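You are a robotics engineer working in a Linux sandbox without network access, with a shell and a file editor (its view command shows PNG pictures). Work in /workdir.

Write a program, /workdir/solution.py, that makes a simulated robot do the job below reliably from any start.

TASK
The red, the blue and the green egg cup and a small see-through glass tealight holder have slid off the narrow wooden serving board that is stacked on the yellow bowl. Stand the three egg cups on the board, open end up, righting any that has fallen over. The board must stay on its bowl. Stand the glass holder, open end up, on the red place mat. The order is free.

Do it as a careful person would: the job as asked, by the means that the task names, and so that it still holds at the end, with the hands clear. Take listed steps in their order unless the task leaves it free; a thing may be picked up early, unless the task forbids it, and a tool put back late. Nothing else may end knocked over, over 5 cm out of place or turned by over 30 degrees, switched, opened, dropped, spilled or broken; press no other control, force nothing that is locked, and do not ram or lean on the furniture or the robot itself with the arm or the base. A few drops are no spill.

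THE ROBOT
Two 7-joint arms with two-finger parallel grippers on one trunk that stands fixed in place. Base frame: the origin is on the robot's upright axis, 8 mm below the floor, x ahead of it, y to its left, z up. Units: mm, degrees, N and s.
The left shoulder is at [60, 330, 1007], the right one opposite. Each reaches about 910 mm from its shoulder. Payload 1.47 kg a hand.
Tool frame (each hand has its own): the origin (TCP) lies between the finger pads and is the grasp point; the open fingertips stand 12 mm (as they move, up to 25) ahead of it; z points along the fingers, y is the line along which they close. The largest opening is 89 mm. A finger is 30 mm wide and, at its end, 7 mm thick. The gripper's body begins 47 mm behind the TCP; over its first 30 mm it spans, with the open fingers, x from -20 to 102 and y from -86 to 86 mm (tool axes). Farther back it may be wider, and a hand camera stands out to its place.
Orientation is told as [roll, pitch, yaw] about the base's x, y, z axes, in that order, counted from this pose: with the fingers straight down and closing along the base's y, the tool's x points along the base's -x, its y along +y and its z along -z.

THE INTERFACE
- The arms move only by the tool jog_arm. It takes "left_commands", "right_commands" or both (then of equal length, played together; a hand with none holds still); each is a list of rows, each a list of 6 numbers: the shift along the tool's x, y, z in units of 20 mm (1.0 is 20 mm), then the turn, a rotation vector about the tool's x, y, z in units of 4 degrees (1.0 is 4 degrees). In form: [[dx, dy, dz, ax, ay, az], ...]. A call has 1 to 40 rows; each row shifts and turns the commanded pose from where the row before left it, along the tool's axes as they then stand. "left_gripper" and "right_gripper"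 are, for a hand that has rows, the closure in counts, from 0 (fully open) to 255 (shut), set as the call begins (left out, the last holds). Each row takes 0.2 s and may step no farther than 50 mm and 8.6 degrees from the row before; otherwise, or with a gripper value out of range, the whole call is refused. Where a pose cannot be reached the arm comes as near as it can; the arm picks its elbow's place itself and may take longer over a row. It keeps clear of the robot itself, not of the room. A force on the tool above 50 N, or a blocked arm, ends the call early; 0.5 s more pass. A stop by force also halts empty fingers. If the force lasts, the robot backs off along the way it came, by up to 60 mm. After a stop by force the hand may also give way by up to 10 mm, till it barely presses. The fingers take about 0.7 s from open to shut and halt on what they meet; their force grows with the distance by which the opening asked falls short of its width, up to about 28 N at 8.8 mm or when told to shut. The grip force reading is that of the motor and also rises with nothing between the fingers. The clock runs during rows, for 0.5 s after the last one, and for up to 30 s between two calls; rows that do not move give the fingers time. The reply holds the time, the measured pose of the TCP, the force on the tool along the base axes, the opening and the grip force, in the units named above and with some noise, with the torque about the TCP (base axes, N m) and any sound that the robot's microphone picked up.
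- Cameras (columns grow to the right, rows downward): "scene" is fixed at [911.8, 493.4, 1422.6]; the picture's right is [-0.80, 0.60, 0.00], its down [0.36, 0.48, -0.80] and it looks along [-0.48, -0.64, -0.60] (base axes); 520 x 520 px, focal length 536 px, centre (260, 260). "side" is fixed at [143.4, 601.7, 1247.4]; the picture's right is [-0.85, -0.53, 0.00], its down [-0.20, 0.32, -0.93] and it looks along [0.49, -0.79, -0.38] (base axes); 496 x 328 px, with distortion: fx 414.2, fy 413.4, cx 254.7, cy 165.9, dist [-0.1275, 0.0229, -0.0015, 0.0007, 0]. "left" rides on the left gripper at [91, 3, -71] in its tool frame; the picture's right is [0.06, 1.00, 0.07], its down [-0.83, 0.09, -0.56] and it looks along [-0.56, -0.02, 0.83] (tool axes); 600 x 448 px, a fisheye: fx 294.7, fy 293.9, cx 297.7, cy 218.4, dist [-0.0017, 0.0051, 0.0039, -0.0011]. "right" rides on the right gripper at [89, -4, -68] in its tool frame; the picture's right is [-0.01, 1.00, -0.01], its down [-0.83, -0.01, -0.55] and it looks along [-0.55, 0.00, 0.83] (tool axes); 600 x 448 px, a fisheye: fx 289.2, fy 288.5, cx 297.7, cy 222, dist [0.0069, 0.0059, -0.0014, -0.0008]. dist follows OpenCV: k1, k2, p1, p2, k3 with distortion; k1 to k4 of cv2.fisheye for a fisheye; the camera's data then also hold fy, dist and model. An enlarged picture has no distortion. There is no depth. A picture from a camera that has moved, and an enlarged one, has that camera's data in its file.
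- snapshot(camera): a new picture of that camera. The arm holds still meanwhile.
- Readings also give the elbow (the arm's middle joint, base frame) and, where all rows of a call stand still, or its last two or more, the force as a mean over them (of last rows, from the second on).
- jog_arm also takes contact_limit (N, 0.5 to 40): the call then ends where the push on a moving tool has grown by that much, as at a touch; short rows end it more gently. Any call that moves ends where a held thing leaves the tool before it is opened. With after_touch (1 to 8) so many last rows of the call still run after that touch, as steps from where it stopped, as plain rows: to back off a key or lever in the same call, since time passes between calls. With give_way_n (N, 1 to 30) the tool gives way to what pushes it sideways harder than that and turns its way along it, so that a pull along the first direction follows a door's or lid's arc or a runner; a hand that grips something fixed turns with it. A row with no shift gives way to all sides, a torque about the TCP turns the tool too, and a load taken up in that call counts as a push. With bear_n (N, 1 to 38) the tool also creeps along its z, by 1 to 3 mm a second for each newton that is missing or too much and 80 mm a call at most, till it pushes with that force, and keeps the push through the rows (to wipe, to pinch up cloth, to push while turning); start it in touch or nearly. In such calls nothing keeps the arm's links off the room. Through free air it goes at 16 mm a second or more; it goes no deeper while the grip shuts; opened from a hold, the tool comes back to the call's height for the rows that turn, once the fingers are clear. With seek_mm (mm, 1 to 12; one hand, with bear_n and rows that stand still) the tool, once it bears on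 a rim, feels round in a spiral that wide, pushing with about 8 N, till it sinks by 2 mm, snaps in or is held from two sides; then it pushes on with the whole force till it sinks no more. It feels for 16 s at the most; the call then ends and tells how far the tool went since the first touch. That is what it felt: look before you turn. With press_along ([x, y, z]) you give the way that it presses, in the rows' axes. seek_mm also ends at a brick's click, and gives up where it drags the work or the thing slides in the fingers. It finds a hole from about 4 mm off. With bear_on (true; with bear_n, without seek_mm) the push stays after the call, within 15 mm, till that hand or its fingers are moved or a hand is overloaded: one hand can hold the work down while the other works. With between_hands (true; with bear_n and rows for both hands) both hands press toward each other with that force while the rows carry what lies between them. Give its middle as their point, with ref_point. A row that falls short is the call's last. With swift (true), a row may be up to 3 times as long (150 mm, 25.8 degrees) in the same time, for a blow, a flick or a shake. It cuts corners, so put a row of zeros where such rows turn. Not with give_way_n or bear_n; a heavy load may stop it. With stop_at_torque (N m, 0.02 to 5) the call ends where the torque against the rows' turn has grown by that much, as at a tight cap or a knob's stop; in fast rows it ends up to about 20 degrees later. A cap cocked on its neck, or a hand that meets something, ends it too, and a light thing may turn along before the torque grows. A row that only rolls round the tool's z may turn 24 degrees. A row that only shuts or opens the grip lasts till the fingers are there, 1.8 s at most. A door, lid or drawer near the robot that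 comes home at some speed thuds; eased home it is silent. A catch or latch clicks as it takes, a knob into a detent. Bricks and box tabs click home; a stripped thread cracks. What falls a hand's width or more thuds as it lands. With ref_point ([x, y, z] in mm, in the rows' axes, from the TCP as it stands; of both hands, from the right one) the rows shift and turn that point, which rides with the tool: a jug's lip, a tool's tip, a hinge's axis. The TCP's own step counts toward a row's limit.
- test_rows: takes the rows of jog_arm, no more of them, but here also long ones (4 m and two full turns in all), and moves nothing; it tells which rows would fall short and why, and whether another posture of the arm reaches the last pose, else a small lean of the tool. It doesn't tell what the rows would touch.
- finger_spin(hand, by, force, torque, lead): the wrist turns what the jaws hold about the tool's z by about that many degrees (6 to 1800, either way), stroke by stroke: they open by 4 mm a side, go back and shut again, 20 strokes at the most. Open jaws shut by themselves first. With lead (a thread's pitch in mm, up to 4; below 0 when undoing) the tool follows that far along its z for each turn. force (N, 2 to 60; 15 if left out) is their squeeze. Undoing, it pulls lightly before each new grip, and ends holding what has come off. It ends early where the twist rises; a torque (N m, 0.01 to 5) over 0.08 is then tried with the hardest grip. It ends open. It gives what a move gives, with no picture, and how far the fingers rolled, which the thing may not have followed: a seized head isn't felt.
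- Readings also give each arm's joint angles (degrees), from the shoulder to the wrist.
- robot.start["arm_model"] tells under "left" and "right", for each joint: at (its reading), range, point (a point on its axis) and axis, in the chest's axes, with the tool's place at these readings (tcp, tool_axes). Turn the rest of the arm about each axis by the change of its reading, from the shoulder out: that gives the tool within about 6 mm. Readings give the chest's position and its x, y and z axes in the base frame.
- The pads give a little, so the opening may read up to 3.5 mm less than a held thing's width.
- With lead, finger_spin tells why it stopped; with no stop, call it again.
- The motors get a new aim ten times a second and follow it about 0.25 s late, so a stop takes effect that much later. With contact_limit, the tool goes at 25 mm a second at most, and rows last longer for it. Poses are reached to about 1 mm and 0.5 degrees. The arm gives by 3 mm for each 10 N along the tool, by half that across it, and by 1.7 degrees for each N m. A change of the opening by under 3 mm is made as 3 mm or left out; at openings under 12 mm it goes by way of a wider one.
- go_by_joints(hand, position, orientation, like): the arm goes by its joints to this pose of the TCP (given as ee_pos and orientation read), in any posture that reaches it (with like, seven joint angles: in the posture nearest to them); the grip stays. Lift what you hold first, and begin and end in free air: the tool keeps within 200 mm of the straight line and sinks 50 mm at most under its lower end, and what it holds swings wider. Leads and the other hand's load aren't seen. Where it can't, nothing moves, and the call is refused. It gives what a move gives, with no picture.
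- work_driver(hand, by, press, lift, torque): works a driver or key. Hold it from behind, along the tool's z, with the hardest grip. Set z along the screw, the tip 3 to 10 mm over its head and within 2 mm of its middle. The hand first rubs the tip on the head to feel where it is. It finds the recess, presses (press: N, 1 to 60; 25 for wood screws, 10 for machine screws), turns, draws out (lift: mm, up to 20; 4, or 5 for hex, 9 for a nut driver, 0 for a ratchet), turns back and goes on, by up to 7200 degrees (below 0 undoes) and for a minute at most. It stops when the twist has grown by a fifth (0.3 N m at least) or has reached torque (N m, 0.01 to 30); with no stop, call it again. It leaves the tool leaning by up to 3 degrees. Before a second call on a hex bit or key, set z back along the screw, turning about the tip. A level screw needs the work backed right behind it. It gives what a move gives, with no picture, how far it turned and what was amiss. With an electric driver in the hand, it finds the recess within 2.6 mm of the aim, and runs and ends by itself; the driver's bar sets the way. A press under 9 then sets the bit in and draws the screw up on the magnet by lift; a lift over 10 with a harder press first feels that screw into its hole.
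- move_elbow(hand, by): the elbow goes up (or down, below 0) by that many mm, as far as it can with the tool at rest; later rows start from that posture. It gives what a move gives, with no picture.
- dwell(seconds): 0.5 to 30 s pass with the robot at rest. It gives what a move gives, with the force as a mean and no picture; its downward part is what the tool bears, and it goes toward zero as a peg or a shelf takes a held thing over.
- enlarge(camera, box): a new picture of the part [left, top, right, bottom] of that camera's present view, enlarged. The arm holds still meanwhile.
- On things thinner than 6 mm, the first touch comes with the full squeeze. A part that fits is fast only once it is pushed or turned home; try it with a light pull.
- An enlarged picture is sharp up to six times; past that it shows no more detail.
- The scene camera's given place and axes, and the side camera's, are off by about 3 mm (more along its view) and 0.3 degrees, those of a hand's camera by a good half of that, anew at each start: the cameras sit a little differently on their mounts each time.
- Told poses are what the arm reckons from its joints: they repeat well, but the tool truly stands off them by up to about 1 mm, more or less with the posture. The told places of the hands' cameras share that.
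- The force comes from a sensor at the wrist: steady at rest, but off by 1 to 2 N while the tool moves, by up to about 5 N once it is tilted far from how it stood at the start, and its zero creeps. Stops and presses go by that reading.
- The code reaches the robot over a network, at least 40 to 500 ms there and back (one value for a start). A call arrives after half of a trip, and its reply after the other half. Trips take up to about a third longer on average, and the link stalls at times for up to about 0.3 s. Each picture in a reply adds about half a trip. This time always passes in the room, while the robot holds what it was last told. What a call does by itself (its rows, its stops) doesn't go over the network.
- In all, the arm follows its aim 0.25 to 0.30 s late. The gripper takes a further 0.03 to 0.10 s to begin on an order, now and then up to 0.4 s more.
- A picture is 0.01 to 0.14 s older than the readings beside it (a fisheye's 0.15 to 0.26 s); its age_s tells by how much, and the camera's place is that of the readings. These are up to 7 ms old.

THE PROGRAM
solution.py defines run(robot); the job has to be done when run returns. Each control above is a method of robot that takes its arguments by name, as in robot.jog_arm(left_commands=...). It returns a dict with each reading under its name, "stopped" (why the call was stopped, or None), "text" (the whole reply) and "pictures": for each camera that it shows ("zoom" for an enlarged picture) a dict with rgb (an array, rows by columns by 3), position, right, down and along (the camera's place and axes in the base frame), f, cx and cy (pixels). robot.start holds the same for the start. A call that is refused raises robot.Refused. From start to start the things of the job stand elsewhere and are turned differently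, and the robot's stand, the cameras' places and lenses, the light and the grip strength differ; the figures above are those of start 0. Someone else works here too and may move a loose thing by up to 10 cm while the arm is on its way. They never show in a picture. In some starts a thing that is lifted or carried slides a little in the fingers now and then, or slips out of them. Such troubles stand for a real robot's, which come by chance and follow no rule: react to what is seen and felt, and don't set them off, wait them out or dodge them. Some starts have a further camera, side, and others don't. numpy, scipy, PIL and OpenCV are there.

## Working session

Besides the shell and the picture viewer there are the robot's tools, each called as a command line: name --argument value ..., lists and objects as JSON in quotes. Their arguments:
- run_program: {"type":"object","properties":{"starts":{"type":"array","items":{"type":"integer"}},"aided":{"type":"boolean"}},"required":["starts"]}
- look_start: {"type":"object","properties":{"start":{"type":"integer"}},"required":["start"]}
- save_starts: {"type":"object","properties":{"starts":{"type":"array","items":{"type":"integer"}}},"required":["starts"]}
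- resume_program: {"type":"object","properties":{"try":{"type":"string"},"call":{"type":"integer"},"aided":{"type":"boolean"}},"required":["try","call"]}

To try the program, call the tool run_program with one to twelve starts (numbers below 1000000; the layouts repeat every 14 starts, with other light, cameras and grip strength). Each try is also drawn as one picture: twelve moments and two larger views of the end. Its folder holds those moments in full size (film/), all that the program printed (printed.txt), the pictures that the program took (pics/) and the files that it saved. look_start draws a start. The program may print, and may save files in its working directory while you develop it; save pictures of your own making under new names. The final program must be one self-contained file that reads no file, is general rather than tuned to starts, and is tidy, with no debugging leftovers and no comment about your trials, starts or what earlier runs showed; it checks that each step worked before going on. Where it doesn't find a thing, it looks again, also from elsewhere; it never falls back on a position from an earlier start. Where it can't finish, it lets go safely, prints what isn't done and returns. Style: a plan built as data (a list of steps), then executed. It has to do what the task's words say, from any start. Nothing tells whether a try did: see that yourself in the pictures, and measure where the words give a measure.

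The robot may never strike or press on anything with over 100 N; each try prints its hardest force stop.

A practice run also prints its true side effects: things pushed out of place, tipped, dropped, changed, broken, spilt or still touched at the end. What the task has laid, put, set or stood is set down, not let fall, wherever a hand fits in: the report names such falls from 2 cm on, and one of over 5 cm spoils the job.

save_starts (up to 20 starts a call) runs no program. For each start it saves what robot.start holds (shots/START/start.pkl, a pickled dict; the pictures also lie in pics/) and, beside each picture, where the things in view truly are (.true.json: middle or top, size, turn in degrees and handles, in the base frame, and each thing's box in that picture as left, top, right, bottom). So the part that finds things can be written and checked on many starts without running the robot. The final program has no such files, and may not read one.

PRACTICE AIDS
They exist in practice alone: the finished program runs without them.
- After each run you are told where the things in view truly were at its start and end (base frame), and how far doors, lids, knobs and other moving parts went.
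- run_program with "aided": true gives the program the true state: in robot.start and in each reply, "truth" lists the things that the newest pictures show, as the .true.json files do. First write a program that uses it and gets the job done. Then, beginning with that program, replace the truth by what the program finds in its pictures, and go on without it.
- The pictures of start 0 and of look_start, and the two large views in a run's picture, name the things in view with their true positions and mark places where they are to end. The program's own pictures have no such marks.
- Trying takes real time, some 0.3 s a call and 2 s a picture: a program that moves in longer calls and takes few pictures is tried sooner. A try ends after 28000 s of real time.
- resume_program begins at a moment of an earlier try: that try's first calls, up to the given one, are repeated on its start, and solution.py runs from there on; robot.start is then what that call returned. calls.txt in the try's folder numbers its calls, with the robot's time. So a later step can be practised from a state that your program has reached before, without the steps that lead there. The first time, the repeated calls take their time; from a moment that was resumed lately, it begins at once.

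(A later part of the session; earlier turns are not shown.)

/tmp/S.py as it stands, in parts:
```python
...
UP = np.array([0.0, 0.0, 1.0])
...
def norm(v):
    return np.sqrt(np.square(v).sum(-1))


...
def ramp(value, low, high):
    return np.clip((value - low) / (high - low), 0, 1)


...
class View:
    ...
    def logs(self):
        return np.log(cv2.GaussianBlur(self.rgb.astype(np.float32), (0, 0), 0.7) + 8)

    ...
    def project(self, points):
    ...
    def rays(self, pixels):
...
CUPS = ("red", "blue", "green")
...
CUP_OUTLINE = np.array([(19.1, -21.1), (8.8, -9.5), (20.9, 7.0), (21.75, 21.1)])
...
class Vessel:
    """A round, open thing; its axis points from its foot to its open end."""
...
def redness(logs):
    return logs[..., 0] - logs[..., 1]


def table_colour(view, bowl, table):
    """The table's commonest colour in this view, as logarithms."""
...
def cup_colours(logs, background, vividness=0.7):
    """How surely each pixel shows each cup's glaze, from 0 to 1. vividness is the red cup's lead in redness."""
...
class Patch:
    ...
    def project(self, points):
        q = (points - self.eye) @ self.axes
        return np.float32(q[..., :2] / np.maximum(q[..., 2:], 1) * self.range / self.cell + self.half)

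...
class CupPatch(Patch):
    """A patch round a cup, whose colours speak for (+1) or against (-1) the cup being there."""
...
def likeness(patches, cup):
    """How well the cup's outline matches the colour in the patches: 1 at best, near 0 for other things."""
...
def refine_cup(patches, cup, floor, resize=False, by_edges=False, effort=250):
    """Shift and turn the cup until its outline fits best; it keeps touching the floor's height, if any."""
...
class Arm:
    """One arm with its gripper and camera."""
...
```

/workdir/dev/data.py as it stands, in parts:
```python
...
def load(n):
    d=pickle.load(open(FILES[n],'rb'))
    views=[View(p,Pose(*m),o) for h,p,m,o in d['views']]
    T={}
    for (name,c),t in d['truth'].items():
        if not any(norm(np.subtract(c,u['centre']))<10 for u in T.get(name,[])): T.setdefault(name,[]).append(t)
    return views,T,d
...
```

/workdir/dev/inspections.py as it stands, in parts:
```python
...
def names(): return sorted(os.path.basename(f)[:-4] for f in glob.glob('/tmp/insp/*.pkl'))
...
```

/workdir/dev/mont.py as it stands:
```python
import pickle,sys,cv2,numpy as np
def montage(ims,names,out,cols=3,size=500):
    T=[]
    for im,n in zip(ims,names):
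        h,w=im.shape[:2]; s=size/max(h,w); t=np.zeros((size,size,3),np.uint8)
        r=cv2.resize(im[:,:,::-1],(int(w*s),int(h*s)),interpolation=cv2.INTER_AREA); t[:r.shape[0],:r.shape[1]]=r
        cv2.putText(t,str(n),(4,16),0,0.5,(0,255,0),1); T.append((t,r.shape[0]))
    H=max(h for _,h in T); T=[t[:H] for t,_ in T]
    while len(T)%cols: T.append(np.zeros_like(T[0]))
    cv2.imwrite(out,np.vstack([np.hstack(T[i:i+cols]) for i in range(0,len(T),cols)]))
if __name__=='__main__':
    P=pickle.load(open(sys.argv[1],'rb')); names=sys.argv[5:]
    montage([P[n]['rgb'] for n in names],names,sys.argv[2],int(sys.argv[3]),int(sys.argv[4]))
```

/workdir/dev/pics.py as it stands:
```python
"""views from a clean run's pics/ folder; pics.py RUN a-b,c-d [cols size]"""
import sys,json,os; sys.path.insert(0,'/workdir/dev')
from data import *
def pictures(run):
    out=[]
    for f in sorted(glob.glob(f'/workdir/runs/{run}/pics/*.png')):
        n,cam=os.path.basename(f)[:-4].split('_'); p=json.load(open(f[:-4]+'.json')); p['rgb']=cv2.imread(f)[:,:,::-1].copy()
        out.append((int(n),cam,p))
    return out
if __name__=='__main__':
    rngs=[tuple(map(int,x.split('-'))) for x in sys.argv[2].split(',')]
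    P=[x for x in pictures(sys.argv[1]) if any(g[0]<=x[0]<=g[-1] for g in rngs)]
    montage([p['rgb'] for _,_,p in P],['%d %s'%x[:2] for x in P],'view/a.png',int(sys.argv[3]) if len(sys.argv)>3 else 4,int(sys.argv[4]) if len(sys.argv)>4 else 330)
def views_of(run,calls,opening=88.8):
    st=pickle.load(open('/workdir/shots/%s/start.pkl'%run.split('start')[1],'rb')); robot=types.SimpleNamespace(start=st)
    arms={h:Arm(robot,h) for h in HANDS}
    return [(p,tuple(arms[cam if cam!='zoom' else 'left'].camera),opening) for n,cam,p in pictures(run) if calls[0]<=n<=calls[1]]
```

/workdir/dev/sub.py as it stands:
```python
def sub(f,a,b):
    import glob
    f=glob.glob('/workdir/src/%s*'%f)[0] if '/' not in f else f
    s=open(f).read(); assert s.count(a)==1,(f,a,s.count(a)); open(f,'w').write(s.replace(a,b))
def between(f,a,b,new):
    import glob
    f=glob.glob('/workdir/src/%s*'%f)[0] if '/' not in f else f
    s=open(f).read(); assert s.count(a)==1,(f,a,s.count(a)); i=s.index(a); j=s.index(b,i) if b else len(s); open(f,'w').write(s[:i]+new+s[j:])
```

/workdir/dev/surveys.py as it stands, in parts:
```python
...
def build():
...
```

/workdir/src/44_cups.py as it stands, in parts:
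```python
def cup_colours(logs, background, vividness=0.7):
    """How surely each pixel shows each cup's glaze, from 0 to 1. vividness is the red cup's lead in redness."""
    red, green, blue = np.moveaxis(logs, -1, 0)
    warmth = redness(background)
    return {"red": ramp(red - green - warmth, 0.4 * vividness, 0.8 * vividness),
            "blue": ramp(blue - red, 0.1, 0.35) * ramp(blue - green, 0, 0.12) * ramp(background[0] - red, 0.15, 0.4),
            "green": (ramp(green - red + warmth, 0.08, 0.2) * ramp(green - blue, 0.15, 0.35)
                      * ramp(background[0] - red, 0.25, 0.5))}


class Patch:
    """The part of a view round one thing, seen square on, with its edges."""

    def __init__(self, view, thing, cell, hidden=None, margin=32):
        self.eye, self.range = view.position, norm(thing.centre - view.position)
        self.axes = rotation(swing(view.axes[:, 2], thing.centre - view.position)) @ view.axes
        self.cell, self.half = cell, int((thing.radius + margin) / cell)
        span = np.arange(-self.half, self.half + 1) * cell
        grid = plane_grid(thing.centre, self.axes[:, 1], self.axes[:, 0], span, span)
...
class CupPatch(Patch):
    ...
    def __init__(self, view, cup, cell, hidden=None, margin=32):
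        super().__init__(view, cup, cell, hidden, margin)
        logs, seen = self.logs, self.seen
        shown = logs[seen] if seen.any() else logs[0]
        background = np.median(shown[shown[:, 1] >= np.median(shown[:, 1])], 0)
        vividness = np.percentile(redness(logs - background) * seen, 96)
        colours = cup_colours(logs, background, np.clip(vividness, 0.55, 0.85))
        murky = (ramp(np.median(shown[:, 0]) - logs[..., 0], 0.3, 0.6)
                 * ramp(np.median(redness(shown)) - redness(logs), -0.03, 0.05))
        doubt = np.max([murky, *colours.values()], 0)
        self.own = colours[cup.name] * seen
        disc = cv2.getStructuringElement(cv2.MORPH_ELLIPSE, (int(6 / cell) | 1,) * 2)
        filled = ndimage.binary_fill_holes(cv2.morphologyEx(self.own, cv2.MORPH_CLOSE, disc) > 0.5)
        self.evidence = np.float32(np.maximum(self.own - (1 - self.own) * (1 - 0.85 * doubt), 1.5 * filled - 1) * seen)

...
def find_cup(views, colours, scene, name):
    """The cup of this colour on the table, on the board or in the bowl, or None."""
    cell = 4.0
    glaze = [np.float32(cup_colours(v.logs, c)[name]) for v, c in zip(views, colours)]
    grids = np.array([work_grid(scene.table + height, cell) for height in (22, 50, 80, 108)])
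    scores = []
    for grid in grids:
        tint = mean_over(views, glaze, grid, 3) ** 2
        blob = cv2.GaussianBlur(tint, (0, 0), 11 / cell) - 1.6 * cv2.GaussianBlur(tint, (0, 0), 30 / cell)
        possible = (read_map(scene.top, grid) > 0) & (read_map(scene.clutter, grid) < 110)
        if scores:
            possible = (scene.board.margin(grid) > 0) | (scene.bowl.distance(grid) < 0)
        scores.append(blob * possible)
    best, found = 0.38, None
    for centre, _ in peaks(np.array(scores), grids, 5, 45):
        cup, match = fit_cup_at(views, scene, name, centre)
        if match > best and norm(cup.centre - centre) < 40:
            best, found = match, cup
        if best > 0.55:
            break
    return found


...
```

save_starts --starts '[1020,1021,1022,1023,1024,1025,1026,1027,1028,1029,1030,1031,1032,1033,1034,1035,1036,1037,1038,1039]'

```text
shots/1020: start.pkl, pics/000_scene.true.json, pics/000_right.true.json, pics/000_left.true.json, pics/000_side.true.json
shots/1021: start.pkl, pics/000_scene.true.json, pics/000_right.true.json, pics/000_left.true.json, pics/000_side.true.json
shots/1022: start.pkl, pics/000_scene.true.json, pics/000_right.true.json, pics/000_left.true.json, pics/000_side.true.json
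shots/1023: start.pkl, pics/000_scene.true.json, pics/000_right.true.json, pics/000_left.true.json, pics/000_side.true.json
shots/1024: start.pkl, pics/000_scene.true.json, pics/000_right.true.json, pics/000_left.true.json, pics/000_side.true.json
shots/1025: start.pkl, pics/000_scene.true.json, pics/000_right.true.json, pics/000_left.true.json, pics/000_side.true.json
shots/1026: start.pkl, pics/000_scene.true.json, pics/000_right.true.json, pics/000_left.true.json, pics/000_side.true.json
shots/1027: start.pkl, pics/000_scene.true.json, pics/000_right.true.json, pics/000_left.true.json, pics/000_side.true.json
shots/1028: start.pkl, pics/000_scene.true.json, pics/000_right.true.json, pics/000_left.true.json, pics/000_side.true.json
shots/1029: start.pkl, pics/000_scene.true.json, pics/000_right.true.json, pics/000_left.true.json, pics/000_side.true.json
shots/1030: start.pkl, pics/000_scene.true.json, pics/000_right.true.json, pics/000_left.true.json, pics/000_side.true.json
shots/1031: start.pkl, pics/000_scene.true.json, pics/000_right.true.json, pics/000_left.true.json, pics/000_side.true.json
shots/1032: start.pkl, pics/000_scene.true.json, pics/000_right.true.json, pics/000_left.true.json, pics/000_side.true.json
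shots/1033: start.pkl, pics/000_scene.true.json, pics/000_right.true.json, pics/000_left.true.json, pics/000_side.true.json
shots/1034: start.pkl, pics/000_scene.true.json, pics/000_right.true.json, pics/000_left.true.json, pics/000_side.true.json
shots/1035: start.pkl, pics/000_scene.true.json, pics/000_right.true.json, pics/000_left.true.json, pics/000_side.true.json
shots/1036: start.pkl, pics/000_scene.true.json, pics/000_right.true.json, pics/000_left.true.json, pics/000_side.true.json
shots/1037: start.pkl, pics/000_scene.true.json, pics/000_right.true.json, pics/000_left.true.json, pics/000_side.true.json
shots/1038: start.pkl, pics/000_scene.true.json, pics/000_right.true.json, pics/000_left.true.json, pics/000_side.true.json
shots/1039: start.pkl, pics/000_scene.true.json, pics/000_right.true.json, pics/000_left.true.json, pics/000_side.true.json
```

save_starts --starts '[1040,1041,1042,1043,1044,1045,1046,1047,1048,1049,1050,1051,1052,1053,1054,1055,1056,1057,1058,1059]'

```text
shots/1040: start.pkl, pics/000_scene.true.json, pics/000_right.true.json, pics/000_left.true.json, pics/000_side.true.json
shots/1041: start.pkl, pics/000_scene.true.json, pics/000_right.true.json, pics/000_left.true.json, pics/000_side.true.json
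shots/1042: start.pkl, pics/000_scene.true.json, pics/000_right.true.json, pics/000_left.true.json, pics/000_side.true.json
shots/1043: start.pkl, pics/000_scene.true.json, pics/000_right.true.json, pics/000_left.true.json, pics/000_side.true.json
shots/1044: start.pkl, pics/000_scene.true.json, pics/000_right.true.json, pics/000_left.true.json, pics/000_side.true.json
shots/1045: start.pkl, pics/000_scene.true.json, pics/000_right.true.json, pics/000_left.true.json, pics/000_side.true.json
shots/1046: start.pkl, pics/000_scene.true.json, pics/000_right.true.json, pics/000_left.true.json, pics/000_side.true.json
shots/1047: start.pkl, pics/000_scene.true.json, pics/000_right.true.json, pics/000_left.true.json, pics/000_side.true.json
shots/1048: start.pkl, pics/000_scene.true.json, pics/000_right.true.json, pics/000_left.true.json, pics/000_side.true.json
shots/1049: start.pkl, pics/000_scene.true.json, pics/000_right.true.json, pics/000_left.true.json, pics/000_side.true.json
shots/1050: start.pkl, pics/000_scene.true.json, pics/000_right.true.json, pics/000_left.true.json, pics/000_side.true.json
shots/1051: start.pkl, pics/000_scene.true.json, pics/000_right.true.json, pics/000_left.true.json, pics/000_side.true.json
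shots/1052: start.pkl, pics/000_scene.true.json, pics/000_right.true.json, pics/000_left.true.json, pics/000_side.true.json
shots/1053: start.pkl, pics/000_scene.true.json, pics/000_right.true.json, pics/000_left.true.json, pics/000_side.true.json
shots/1054: start.pkl, pics/000_scene.true.json, pics/000_right.true.json, pics/000_left.true.json, pics/000_side.true.json
shots/1055: start.pkl, pics/000_scene.true.json, pics/000_right.true.json, pics/000_left.true.json, pics/000_side.true.json
shots/1056: start.pkl, pics/000_scene.true.json, pics/000_right.true.json, pics/000_left.true.json, pics/000_side.true.json
shots/1057: start.pkl, pics/000_scene.true.json, pics/000_right.true.json, pics/000_left.true.json, pics/000_side.true.json
shots/1058: start.pkl, pics/000_scene.true.json, pics/000_right.true.json, pics/000_left.true.json, pics/000_side.true.json
shots/1059: start.pkl, pics/000_scene.true.json, pics/000_right.true.json, pics/000_left.true.json, pics/000_side.true.json
```

save_starts --starts '[1060,1061,1062,1063,1064,1065,1066,1067,1068,1069,1070,1071,1072,1073,1074,1075,1076,1077,1078,1079]'

```text
shots/1060: start.pkl, pics/000_scene.true.json, pics/000_right.true.json, pics/000_left.true.json, pics/000_side.true.json
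shots/1061: start.pkl, pics/000_scene.true.json, pics/000_right.true.json, pics/000_left.true.json, pics/000_side.true.json
shots/1062: start.pkl, pics/000_scene.true.json, pics/000_right.true.json, pics/000_left.true.json, pics/000_side.true.json
shots/1063: start.pkl, pics/000_scene.true.json, pics/000_right.true.json, pics/000_left.true.json, pics/000_side.true.json
shots/1064: start.pkl, pics/000_scene.true.json, pics/000_right.true.json, pics/000_left.true.json, pics/000_side.true.json
shots/1065: start.pkl, pics/000_scene.true.json, pics/000_right.true.json, pics/000_left.true.json, pics/000_side.true.json
shots/1066: start.pkl, pics/000_scene.true.json, pics/000_right.true.json, pics/000_left.true.json, pics/000_side.true.json
shots/1067: start.pkl, pics/000_scene.true.json, pics/000_right.true.json, pics/000_left.true.json, pics/000_side.true.json
shots/1068: start.pkl, pics/000_scene.true.json, pics/000_right.true.json, pics/000_left.true.json, pics/000_side.true.json
shots/1069: start.pkl, pics/000_scene.true.json, pics/000_right.true.json, pics/000_left.true.json, pics/000_side.true.json
shots/1070: start.pkl, pics/000_scene.true.json, pics/000_right.true.json, pics/000_left.true.json, pics/000_side.true.json
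shots/1071: start.pkl, pics/000_scene.true.json, pics/000_right.true.json, pics/000_left.true.json, pics/000_side.true.json
shots/1072: start.pkl, pics/000_scene.true.json, pics/000_right.true.json, pics/000_left.true.json, pics/000_side.true.json
shots/1073: start.pkl, pics/000_scene.true.json, pics/000_right.true.json, pics/000_left.true.json, pics/000_side.true.json
shots/1074: start.pkl, pics/000_scene.true.json, pics/000_right.true.json, pics/000_left.true.json, pics/000_side.true.json
shots/1075: start.pkl, pics/000_scene.true.json, pics/000_right.true.json, pics/000_left.true.json, pics/000_side.true.json
shots/1076: start.pkl, pics/000_scene.true.json, pics/000_right.true.json, pics/000_left.true.json, pics/000_side.true.json
shots/1077: start.pkl, pics/000_scene.true.json, pics/000_right.true.json, pics/000_left.true.json, pics/000_side.true.json
shots/1078: start.pkl, pics/000_scene.true.json, pics/000_right.true.json, pics/000_left.true.json, pics/000_side.true.json
shots/1079: start.pkl, pics/000_scene.true.json, pics/000_right.true.json, pics/000_left.true.json, pics/000_side.true.json
```

save_starts --starts '[1080,1081,1082,1083,1084,1085,1086,1087,1088,1089,1090,1091,1092,1093,1094,1095,1096,1097,1098,1099]'

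```text
shots/1080: start.pkl, pics/000_scene.true.json, pics/000_right.true.json, pics/000_left.true.json, pics/000_side.true.json
shots/1081: start.pkl, pics/000_scene.true.json, pics/000_right.true.json, pics/000_left.true.json, pics/000_side.true.json
shots/1082: start.pkl, pics/000_scene.true.json, pics/000_right.true.json, pics/000_left.true.json, pics/000_side.true.json
shots/1083: start.pkl, pics/000_scene.true.json, pics/000_right.true.json, pics/000_left.true.json, pics/000_side.true.json
shots/1084: start.pkl, pics/000_scene.true.json, pics/000_right.true.json, pics/000_left.true.json, pics/000_side.true.json
shots/1085: start.pkl, pics/000_scene.true.json, pics/000_right.true.json, pics/000_left.true.json, pics/000_side.true.json
shots/1086: start.pkl, pics/000_scene.true.json, pics/000_right.true.json, pics/000_left.true.json, pics/000_side.true.json
shots/1087: start.pkl, pics/000_scene.true.json, pics/000_right.true.json, pics/000_left.true.json, pics/000_side.true.json
shots/1088: start.pkl, pics/000_scene.true.json, pics/000_right.true.json, pics/000_left.true.json, pics/000_side.true.json
shots/1089: start.pkl, pics/000_scene.true.json, pics/000_right.true.json, pics/000_left.true.json, pics/000_side.true.json
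shots/1090: start.pkl, pics/000_scene.true.json, pics/000_right.true.json, pics/000_left.true.json, pics/000_side.true.json
shots/1091: start.pkl, pics/000_scene.true.json, pics/000_right.true.json, pics/000_left.true.json, pics/000_side.true.json
shots/1092: start.pkl, pics/000_scene.true.json, pics/000_right.true.json, pics/000_left.true.json, pics/000_side.true.json
shots/1093: start.pkl, pics/000_scene.true.json, pics/000_right.true.json, pics/000_left.true.json, pics/000_side.true.json
shots/1094: start.pkl, pics/000_scene.true.json, pics/000_right.true.json, pics/000_left.true.json, pics/000_side.true.json
shots/1095: start.pkl, pics/000_scene.true.json, pics/000_right.true.json, pics/000_left.true.json, pics/000_side.true.json
shots/1096: start.pkl, pics/000_scene.true.json, pics/000_right.true.json, pics/000_left.true.json, pics/000_side.true.json
shots/1097: start.pkl, pics/000_scene.true.json, pics/000_right.true.json, pics/000_left.true.json, pics/000_side.true.json
shots/1098: start.pkl, pics/000_scene.true.json, pics/000_right.true.json, pics/000_left.true.json, pics/000_side.true.json
shots/1099: start.pkl, pics/000_scene.true.json, pics/000_right.true.json, pics/000_left.true.json, pics/000_side.true.json
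```

save_starts --starts '[1100,1101,1102,1103,1104,1105,1106,1107,1108,1109,1110,1111,1112,1113,1114,1115,1116,1117,1118,1119]'

```text
shots/1100: start.pkl, pics/000_scene.true.json, pics/000_right.true.json, pics/000_left.true.json, pics/000_side.true.json
shots/1101: start.pkl, pics/000_scene.true.json, pics/000_right.true.json, pics/000_left.true.json, pics/000_side.true.json
shots/1102: start.pkl, pics/000_scene.true.json, pics/000_right.true.json, pics/000_left.true.json, pics/000_side.true.json
shots/1103: start.pkl, pics/000_scene.true.json, pics/000_right.true.json, pics/000_left.true.json, pics/000_side.true.json
shots/1104: start.pkl, pics/000_scene.true.json, pics/000_right.true.json, pics/000_left.true.json, pics/000_side.true.json
shots/1105: start.pkl, pics/000_scene.true.json, pics/000_right.true.json, pics/000_left.true.json, pics/000_side.true.json
shots/1106: start.pkl, pics/000_scene.true.json, pics/000_right.true.json, pics/000_left.true.json, pics/000_side.true.json
shots/1107: start.pkl, pics/000_scene.true.json, pics/000_right.true.json, pics/000_left.true.json, pics/000_side.true.json
shots/1108: start.pkl, pics/000_scene.true.json, pics/000_right.true.json, pics/000_left.true.json, pics/000_side.true.json
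shots/1109: start.pkl, pics/000_scene.true.json, pics/000_right.true.json, pics/000_left.true.json, pics/000_side.true.json
shots/1110: start.pkl, pics/000_scene.true.json, pics/000_right.true.json, pics/000_left.true.json, pics/000_side.true.json
shots/1111: start.pkl, pics/000_scene.true.json, pics/000_right.true.json, pics/000_left.true.json, pics/000_side.true.json
shots/1112: start.pkl, pics/000_scene.true.json, pics/000_right.true.json, pics/000_left.true.json, pics/000_side.true.json
shots/1113: start.pkl, pics/000_scene.true.json, pics/000_right.true.json, pics/000_left.true.json, pics/000_side.true.json
shots/1114: start.pkl, pics/000_scene.true.json, pics/000_right.true.json, pics/000_left.true.json, pics/000_side.true.json
shots/1115: start.pkl, pics/000_scene.true.json, pics/000_right.true.json, pics/000_left.true.json, pics/000_side.true.json
shots/1116: start.pkl, pics/000_scene.true.json, pics/000_right.true.json, pics/000_left.true.json, pics/000_side.true.json
shots/1117: start.pkl, pics/000_scene.true.json, pics/000_right.true.json, pics/000_left.true.json, pics/000_side.true.json
shots/1118: start.pkl, pics/000_scene.true.json, pics/000_right.true.json, pics/000_left.true.json, pics/000_side.true.json
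shots/1119: start.pkl, pics/000_scene.true.json, pics/000_right.true.json, pics/000_left.true.json, pics/000_side.true.json
```

```bash
cd /workdir; cat > dev/glazes.py <<'EOF'
"""colour response of each cup in the first left-hand picture of every saved start"""
import sys,json,os; sys.path.insert(0,'/workdir/dev')
from data import *
def first_views():
    for n in sorted(int(x) for x in os.listdir('/workdir/shots')):
        st=pickle.load(open(f'/workdir/shots/{n}/start.pkl','rb'))
        lists=[[t for t in json.load(open(f))['things'] if t['name']=='egg cup'] for f in glob.glob(f'/workdir/shots/{n}/pics/*.true.json')]
        cups=max(lists,key=len)
        if len(cups)<3: continue
        board=[t for f in glob.glob(f'/workdir/shots/{n}/pics/*.true.json') for t in json.load(open(f))['things'] if t['name']=='serving board'][0]
        v=Arm(types.SimpleNamespace(start=st),'left').first_view
        table=min(t['foot_top_z'][0] for t in cups)
        yield n,v,dict(zip(('green','blue','red'),cups)),table,table_colour(v,board['centre'],table)
def disc(v,c,r):
    return (norm(np.cross(v.rays(v.pixels),np.array(c)-v.position))<r)&(v.clear>0)
if __name__=='__main__':
    out=[]
    for n,v,cups,table,col in first_views():
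        white=np.median(v.logs[425:445,250:350].reshape(-1,3),0)
        row=dict(n=n,col=col,white=white)
        for k,t in cups.items():
            m=disc(v,t['centre'],17); x,y=v.project(np.array(t['centre'])).round().astype(int)
            row[k]=(v.logs[m],np.pad(v.rgb,((30,30),(30,30),(0,0)))[max(y,0):max(y,0)+60,max(x,0):max(x,0)+60].copy(),t['tilt'])
        out.append(row)
    pickle.dump(out,open('/tmp/glazes.pkl','wb')); print(len(out))
EOF
python3 dev/glazes.py; cat > /tmp/t2.py <<'EOF'
import sys; sys.path.insert(0,'/workdir/dev')
from data import *
G=pickle.load(open('/tmp/glazes.pkl','rb'))
ims=[];names=[]
for k in CUPS:
    R=sorted(((cup_colours(g[k][0],g['col'])[k].mean(),g['n'],g) for g in G if len(g[k][0])>120),key=lambda x:x[0])
    print(k,len(R),np.percentile([r[0] for r in R],[0,2,5,10,25,50,75]).round(2).tolist())
    for s,n,g in R[:20]: ims.append(g[k][1]); names.append('%d %.2f'%(n,s))
montage(ims,names,'view/a.png',10,130)
EOF
python3 /tmp/t2.py
```

```text
201
red 195 [0.0, 0.02, 0.07, 0.37, 0.69, 0.84, 0.89]
blue 198 [0.01, 0.02, 0.1, 0.29, 0.45, 0.58, 0.71]
green 176 [0.09, 0.29, 0.42, 0.51, 0.72, 0.82, 0.92]
```

View /workdir/view/a.png

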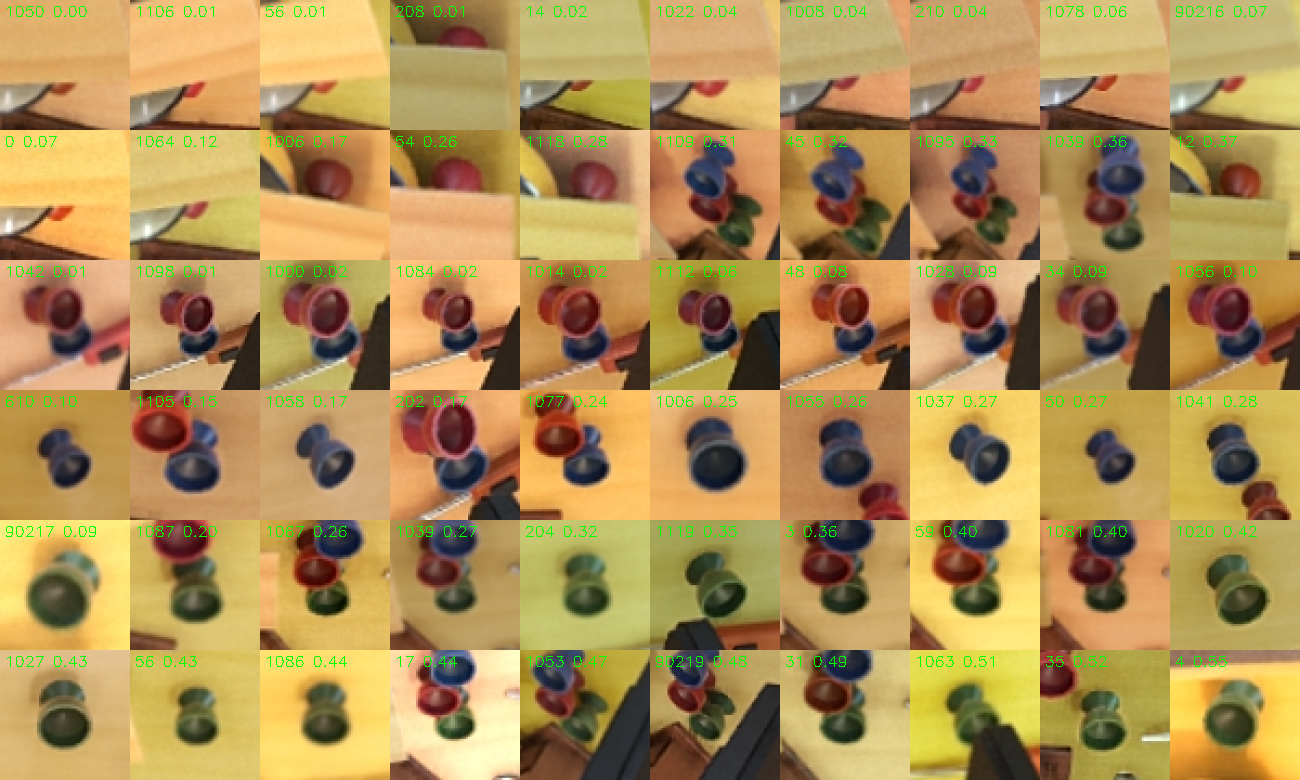

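```bash
cd /workdir && python3 dev/pics.py 021_start610 62-70,93-141 5 260; cat dev/eval_insp.py dev/inspections.py; sed -n 1,200p runs/021_start610/calls.txt | sed -n 44,56p | cut -c1-160
```

```text
import sys; sys.path.insert(0,'/workdir/dev')
from inspections import *
from multiprocessing import Pool
def one(name):
    views,sc,th,t=inspection(name); t0=time.process_time()
    c=refit(sc,th,views,True)
    return name,th.name,t['tilt'],c and c.tilt/DEG,c and norm(c.centre-t['centre']),time.process_time()-t0
if __name__=='__main__':
    build(); res=Pool(2).map(one,[n for n in names() if not sys.argv[1:] or n.startswith(tuple(sys.argv[1:]))])
    for r in res:
        if r[3] is None or abs(r[2]-r[3])>6 or r[4]>5: print(r)
    print(len(res),Counter(round(r[2]/45)*45 for r in res),'err',np.percentile([r[4] for r in res if r[4]],[50,95,100]),'cpu',max(r[5] for r in res))
"""caches every pair of inspection views of a cup in /tmp/insp"""
import sys,os; sys.path.insert(0,'/workdir/dev')
from data import *
os.makedirs('/tmp/insp',exist_ok=True)
def build():
    for d in sorted(glob.glob('/workdir/runs/*/rec.pkl')):
        run=d.split('/')[-2]
        if glob.glob(f'/tmp/insp/{run}_*') or run[:3] in('007',): continue
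        R=[r for r in pickle.load(open(d,'rb')) if r['step'] and r['step'][0]=='inspect' and r['step'][1]!=GLASS and r['truth']]
        if run=='017_start423': R=R[:6]
        i=0
        while i<len(R)-1:
            a,b=R[i:i+2]
            if a['step']==b['step'] and b['call']-a['call']<8:
                pickle.dump((a,b),open(f'/tmp/insp/{run}_{b["call"]}.pkl','wb')); i+=2
            else: i+=1
def names(): return sorted(os.path.basename(f)[:-4] for f in glob.glob('/tmp/insp/*.pkl'))
def inspection(name):
    rs=pickle.load(open(f'/tmp/insp/{name}.pkl','rb'))
    for r in rs: r['pic']['rgb']=cv2.imdecode(r['pic']['rgb'],1)
    sc=scene_of(rs[1]); th=sc.things[rs[1]['step'][1]]
    return [view_of(r) for r in rs],sc,th,true_of(rs[1],th)
44 122.8 s enlarge
45 126.3 s jog_arm
46 126.5 s test_rows
47 128.9 s jog_arm
48 129.0 s enlarge
49 129.4 s test_rows
50 133.8 s jog_arm
51 133.8 s enlarge
52 139.1 s test_rows
53 142.1 s jog_arm
54 142.2 s enlarge
55 146.3 s jog_arm
56 149.2 s jog_arm
```

View /workdir/view/a.png

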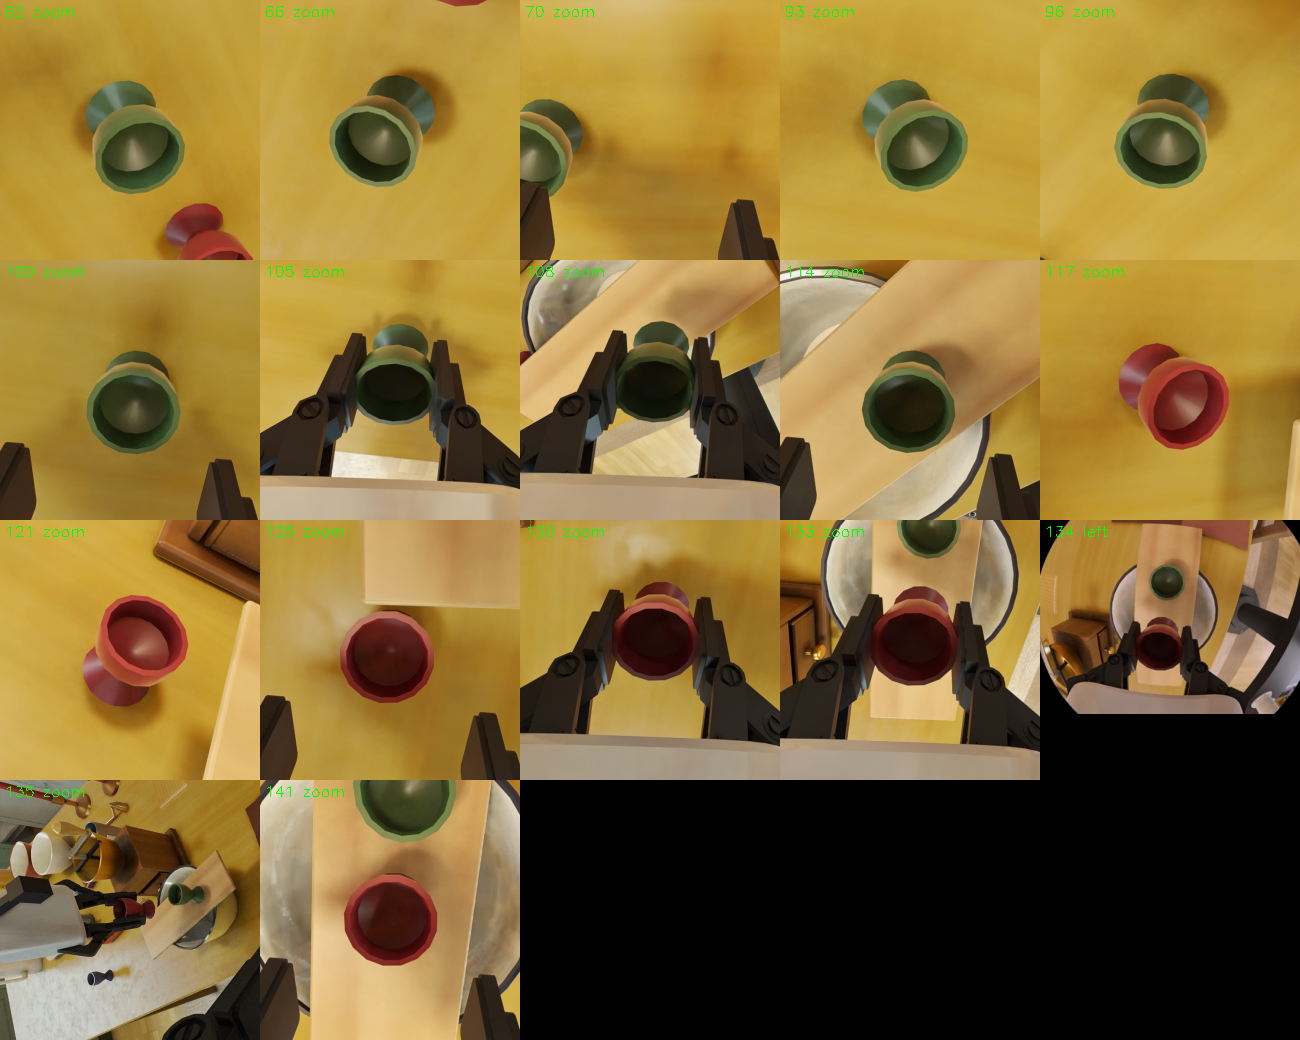

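```bash
cd /workdir && cat > /tmp/t3.py <<'EOF'
import sys; sys.path.insert(0,'/workdir/dev')
from data import *
np.set_printoptions(precision=2)
G=pickle.load(open('/tmp/glazes.pkl','rb'))
def fit(y,X,label,ns):
    A=np.c_[np.ones(len(y)),X]; c=np.linalg.lstsq(A,y,rcond=None)[0]; r=y-A@c
    print(label,'mean %.2f sd %.2f min %.2f'%(y.mean(),y.std(),y.min()),'coef',c,'res sd %.3f min %.2f'%(r.std(),r.min()),ns[np.argsort(r)[:4]])
for k,skip in (('blue',(6,13,3)),('green',(3,)),('red',(0,12,3,11))):
    R=[g for g in G if len(g[k][0])>150 and g['n']%14 not in skip]; ns=np.array([g['n'] for g in R])
    col=np.array([g['col'] for g in R]); wh=np.array([g['white'] for g in R])
    T=np.c_[col[:,0]-col[:,1],col[:,2]-col[:,1]]; W=np.c_[wh[:,0]-wh[:,1],wh[:,2]-wh[:,1]]
    print('==',k,len(R),'table',T.mean(0),T.std(0),'white',W.mean(0),W.std(0))
    for lab,w in {'blue':{'b-r':(-1,0,1),'b-g':(0,-1,1)},'green':{'g-r':(-1,1,0),'g-b':(0,1,-1)},'red':{'r-g':(1,-1,0)}}[k].items():
        for p in (30,50,85):
            y=np.array([np.percentile(g[k][0]@np.array(w),p) for g in R])
            fit(y,T,'%s p%d table'%(lab,p),ns)
            if p==50: fit(y,W,'%s p%d white'%(lab,p),ns)
    y=np.array([g['col'][0]-np.percentile(g[k][0][:,0],60) for g in R]); print('dark',np.percentile(y,[0,5,50,95]))
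EOF
python3 /tmp/t3.py
```

```text
== blue 157 table [ 0.16 -0.50] [0.08 0.15] white [-0.01 -0.03] [0.07 0.12]
b-r p30 table mean 0.17 sd 0.12 min -0.47 coef [ 0.36 -0.54  0.20] res sd 0.111 min -0.56 [1096   32 1058 1066]
b-r p50 table mean 0.29 sd 0.10 min 0.01 coef [ 0.44 -0.51  0.14] res sd 0.093 min -0.22 [  32 1096 1058  610]
b-r p50 white mean 0.29 sd 0.10 min 0.01 coef [ 0.28 -0.52 -0.05] res sd 0.094 min -0.23 [1096   32  610 1041]
b-r p85 table mean 0.43 sd 0.11 min 0.16 coef [ 0.57 -0.53  0.11] res sd 0.100 min -0.20 [ 610 1058 1041 1111]
b-g p30 table mean 0.14 sd 0.07 min -0.21 coef [ 0.19 -0.08  0.08] res sd 0.071 min -0.34 [1096   32 1093 1066]
b-g p50 table mean 0.21 sd 0.07 min 0.07 coef [ 0.25 -0.09  0.05] res sd 0.065 min -0.13 [1006   32 1064  201]
b-g p50 white mean 0.21 sd 0.07 min 0.07 coef [0.21 0.15 0.16] res sd 0.064 min -0.14 [1096   32 1006 1058]
b-g p85 table mean 0.30 sd 0.07 min 0.14 coef [ 0.32 -0.08  0.03] res sd 0.073 min -0.14 [1006 1041 1037  201]
dark [0.73 0.84 1.10 1.39]
== green 159 table [ 0.16 -0.49] [0.08 0.15] white [-0.01 -0.03] [0.07 0.11]
g-r p30 table mean 0.05 sd 0.06 min -0.17 coef [ 0.17 -0.48  0.07] res sd 0.048 min -0.14 [ 1087 90217  1059  1027]
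g-r p50 table mean 0.08 sd 0.06 min -0.09 coef [ 0.20 -0.48  0.08] res sd 0.050 min -0.13 [90217  1087  1027  1086]
g-r p50 white mean 0.08 sd 0.06 min -0.09 coef [ 0.07 -0.59 -0.26] res sd 0.049 min -0.14 [1059 1087 1085  210]
g-r p85 table mean 0.14 sd 0.06 min -0.02 coef [ 0.26 -0.50  0.08] res sd 0.053 min -0.14 [90217  1027  1087  1058]
g-b p30 table mean 0.46 sd 0.08 min 0.29 coef [ 0.41 -0.04 -0.13] res sd 0.074 min -0.16 [1040 1038   29 1007]
g-b p50 table mean 0.52 sd 0.08 min 0.38 coef [ 0.45 -0.03 -0.14] res sd 0.081 min -0.16 [  29 1038 1112   54]
g-b p50 white mean 0.52 sd 0.08 min 0.38 coef [ 0.51 -0.35 -0.30] res sd 0.079 min -0.19 [  14 1013 1112 1042]
g-b p85 table mean 0.62 sd 0.10 min 0.46 coef [ 0.52 -0.00 -0.21] res sd 0.097 min -0.19 [  29 1038 1112   54]
dark [0.56 0.69 0.92 1.27]
== red 128 table [ 0.16 -0.51] [0.08 0.16] white [-0.01 -0.03] [0.07 0.11]
r-g p30 table mean 0.76 sd 0.12 min 0.51 coef [ 0.56  0.53 -0.24] res sd 0.117 min -0.21 [1041   34 1112   19]
r-g p50 table mean 0.87 sd 0.13 min 0.59 coef [ 0.66  0.49 -0.27] res sd 0.121 min -0.27 [  34 1112 1041 1084]
r-g p50 white mean 0.87 sd 0.13 min 0.59 coef [ 0.87  0.45 -0.05] res sd 0.124 min -0.28 [  34 1111   60 1000]
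r-g p85 table mean 1.00 sd 0.14 min 0.68 coef [ 0.77  0.53 -0.29] res sd 0.131 min -0.31 [  34 1112 1084 1041]
dark [0.07 0.18 0.37 0.59]
```

```bash
cd /workdir && cp -r src /tmp/src_v1 && PYTHONPATH=dev python3 - <<'EOF'
from sub import *
between('44','def cup_colours(','class Patch:','''# How far each cup's glaze stands out by its colour, when it looks dull and when it looks vivid.
VIVIDNESS = {"red": (0.55, 0.85), "blue": (0.26, 0.6), "green": (0.13, 0.23)}


def tints(logs, background):
    """How far each pixel stands out from the background by each cup's colour."""
    red, green, blue = np.moveaxis(logs, -1, 0)
    warmth, darkness = redness(background), background[0] - red
    return {"red": red - green - warmth,
            "blue": (blue - red + 0.15) * ramp(blue - green, -0.04, 0.1) * ramp(darkness, 0.1, 0.4),
            "green": (green - red + warmth) * ramp(green - blue, 0.12, 0.35) * ramp(darkness, 0.2, 0.5)}


def glazed(tint, vividness):
    """How surely pixels with this tint show a glaze of that vividness, from 0 to 1."""
    return np.float32(ramp(tint / vividness, 0.4, 0.8))


''')
sub('44','''        vividness = np.percentile(redness(logs - background) * seen, 96)
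        colours = cup_colours(logs, background, np.clip(vividness, 0.55, 0.85))
''','''        core = int(450 / cell ** 2)
        colours = {name: glazed(tint, np.clip(np.sort(tint * seen, None)[-core], *VIVIDNESS[name]))
                   for name, tint in tints(logs, background).items()}
''')
sub('44','''    glaze = [np.float32(cup_colours(v.logs, c)[name]) for v, c in zip(views, colours)]
''','''    glaze = [glazed(tints(v.logs, c)[name], np.mean(VIVIDNESS[name])) for v, c in zip(views, colours)]
''')
EOF
cat > /tmp/t2.py <<'EOF'
import sys; sys.path.insert(0,'/workdir/dev')
from glazes import *
ims=[];names=[]; L={k:[] for k in CUPS}
for n,v,cups,table,col in first_views():
    for k,t in cups.items():
        if t['tilt'] not in (0,180) or n%14 in {'blue':(6,13,3),'green':(3,),'red':(0,12,3,11)}[k]: continue
        cup=Vessel(k,np.array(t['centre']),UP*(1 if t['tilt']==0 else -1),CUP_OUTLINE); p=CupPatch(v,cup,1.3)
        if p.openness<0.9: continue
        cup,_=refine_cup([p],cup,table,effort=60)
        L[k].append((likeness([p],cup),n,np.hstack([np.uint8(np.exp(p.logs)-8),np.dstack([np.uint8(127*(p.evidence+1))]*3)])))
for k in CUPS:
    R=sorted(L[k],key=lambda r:r[0]); print(k,len(R),np.percentile([r[0] for r in R],[0,2,5,10,25,50,75]).round(2).tolist())
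    for s,n,im in R[:12]: ims.append(im); names.append('%d %.2f'%(n,s))
montage(ims,names,'view/a.png',6,230)
EOF
python3 /tmp/t2.py
```

```text
red 69 [0.77, 0.78, 0.8, 0.82, 0.84, 0.86, 0.88]
blue 156 [0.53, 0.58, 0.68, 0.73, 0.79, 0.82, 0.84]
green 153 [0.69, 0.72, 0.78, 0.8, 0.83, 0.87, 0.9]
```

View /workdir/view/a.png

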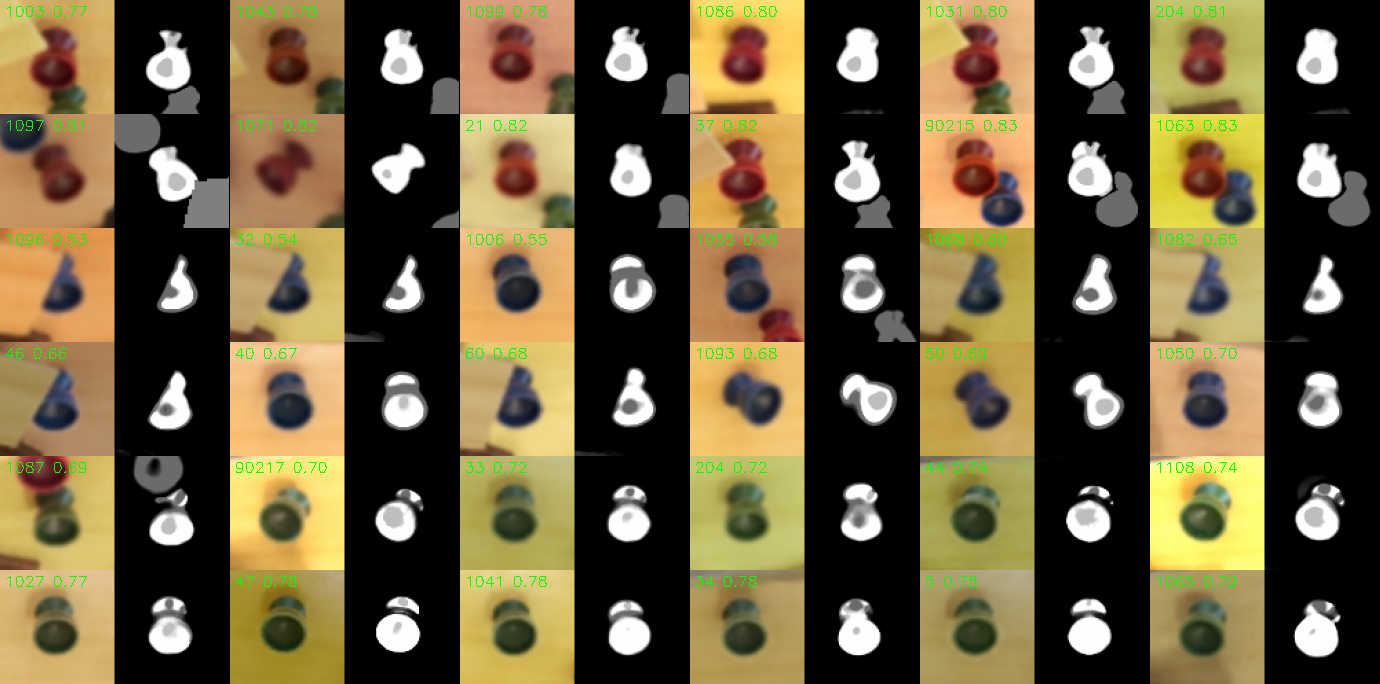

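```bash
cd /workdir && python3 -c "
import sys; sys.path.insert(0,'dev')
from surveys import *
build(); print(len(names()))" && export OMP_NUM_THREADS=1 OPENBLAS_NUM_THREADS=1 && time python3 dev/eval_cups.py > /tmp/ev_cups.txt 2>&1; tail -70 /tmp/ev_cups.txt
```

```text
215
Still running in the background as job /tmp/bash_jobs.1000/d040b7f2c4e4 (pid 11067).
```

```bash
ps aux | grep eval_cups | head; cat /tmp/ev_cups.txt | tail; free -m
```

```text
agent    11807  0.0  0.0   4320  2664 ?        S    08:54   0:00 grep eval_cups
               total        used        free      shared  buff/cache   available
Mem:            3984         582        3207          13         433        3402
Swap:              0           0           0
```

```bash
cd /workdir; cat /tmp/ev_cups.txt | tail -70; ls runs/021_start609/pics | grep png | sed 's/.png//' | tr '\n' ' ' | cut -c1-400; echo; ls runs/021_start612/pics | grep png | sed 's/.png//' | tr '\n' ' '
```

```text
000_left 000_right 000_scene 000_side 004_right 006_right 009_right 011_right 015_left 018_left 020_left 023_left 037_zoom 041_zoom 045_zoom 058_right 060_right 063_right 065_right 067_left 070_left 072_left 074_left 078_zoom 081_zoom 085_zoom 097_zoom 102_zoom 105_zoom 109_zoom 114_zoom 117_zoom 123_zoom 127_zoom 130_zoom 134_zoom 138_zoom 142_zoom 143_left 144_zoom 150_zoom 153_zoom 156_zoom 160

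000_left 000_right 000_scene 000_side 004_right 006_right 008_right 011_right 015_left 017_left 019_left 022_left 036_zoom 040_zoom 044_zoom 057_zoom 062_zoom 066_zoom 069_zoom 074_zoom 078_zoom 081_zoom 088_zoom 091_zoom 095_zoom 098_zoom 107_right 109_right 111_right 113_right 115_left 118_left 120_left 122_left 126_zoom 129_zoom 133_zoom 137_zoom 141_zoom 142_left 143_zoom 149_zoom 152_zoom 155_zoom 159_zoom 163_zoom 167_zoom 168_left 169_zoom 175_zoom 178_right 180_right 182_right 185_right 187_left 189_left 191_left 193_left 
```

```bash
cd /workdir; cat /tmp/ev_cups.txt | tail -70; python3 - <<'EOF'
import sys; sys.path.insert(0,'dev')
from pics import *
A=[x for x in pictures('021_start609') if x[0] in (45,58,65,78,97)]+[x for x in pictures('021_start612') if x[0] in (91,95,98,115,126)]
montage([p['rgb'] for _,_,p in A],['%d %s'%x[:2] for x in A],'view/a.png',5,300)
EOF
sed -n 32,42p runs/021_start609/calls.txt; sed -n 70,82p runs/021_start612/calls.txt
```

```text
32 95.1 s test_rows
33 97.8 s jog_arm
34 98.1 s enlarge
35 104.5 s jog_arm
36 106.5 s jog_arm
37 108.8 s jog_arm
38 109.3 s test_rows
39 111.9 s jog_arm
40 113.9 s jog_arm
41 116.7 s jog_arm
42 120.3 s jog_arm
70 179.3 s test_rows
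71 181.8 s jog_arm
72 181.9 s enlarge
73 182.3 s test_rows
74 187.9 s jog_arm
75 188.1 s enlarge
76 193.9 s test_rows
77 196.7 s jog_arm
78 196.8 s enlarge
79 203.1 s jog_arm
80 204.9 s jog_arm
81 206.7 s jog_arm
82 209.4 s jog_arm
```

View /workdir/view/a.png

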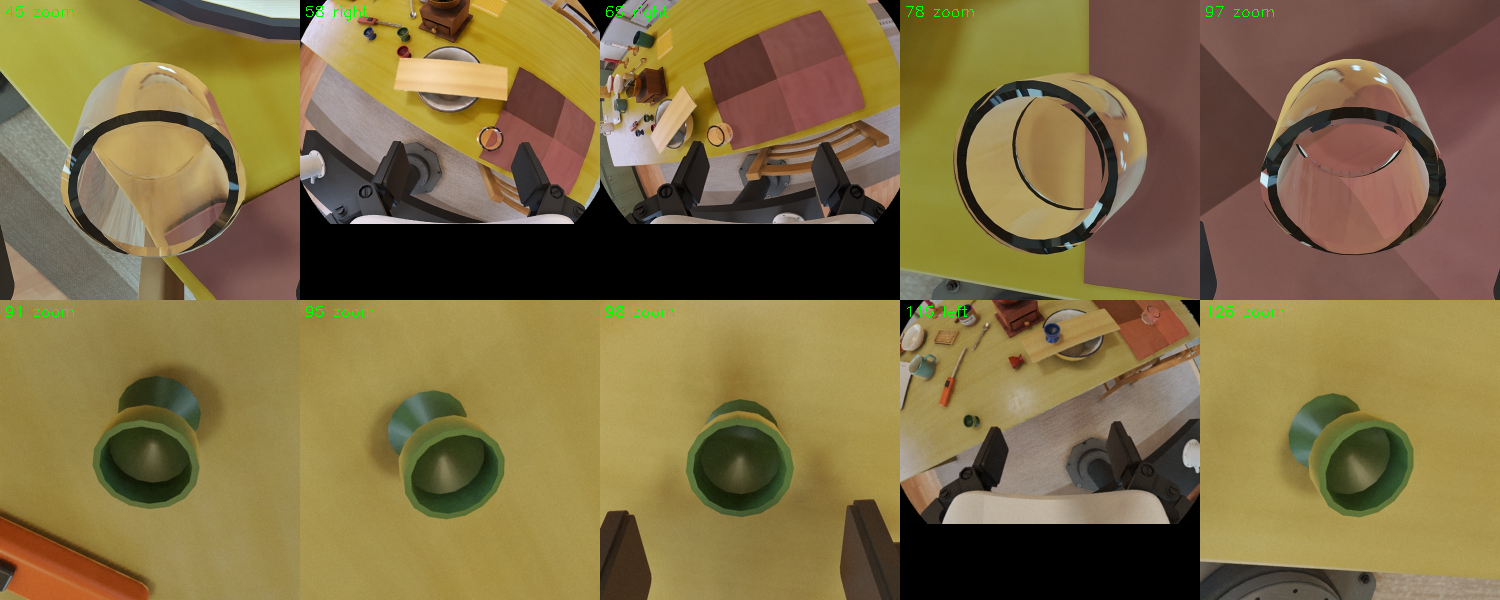

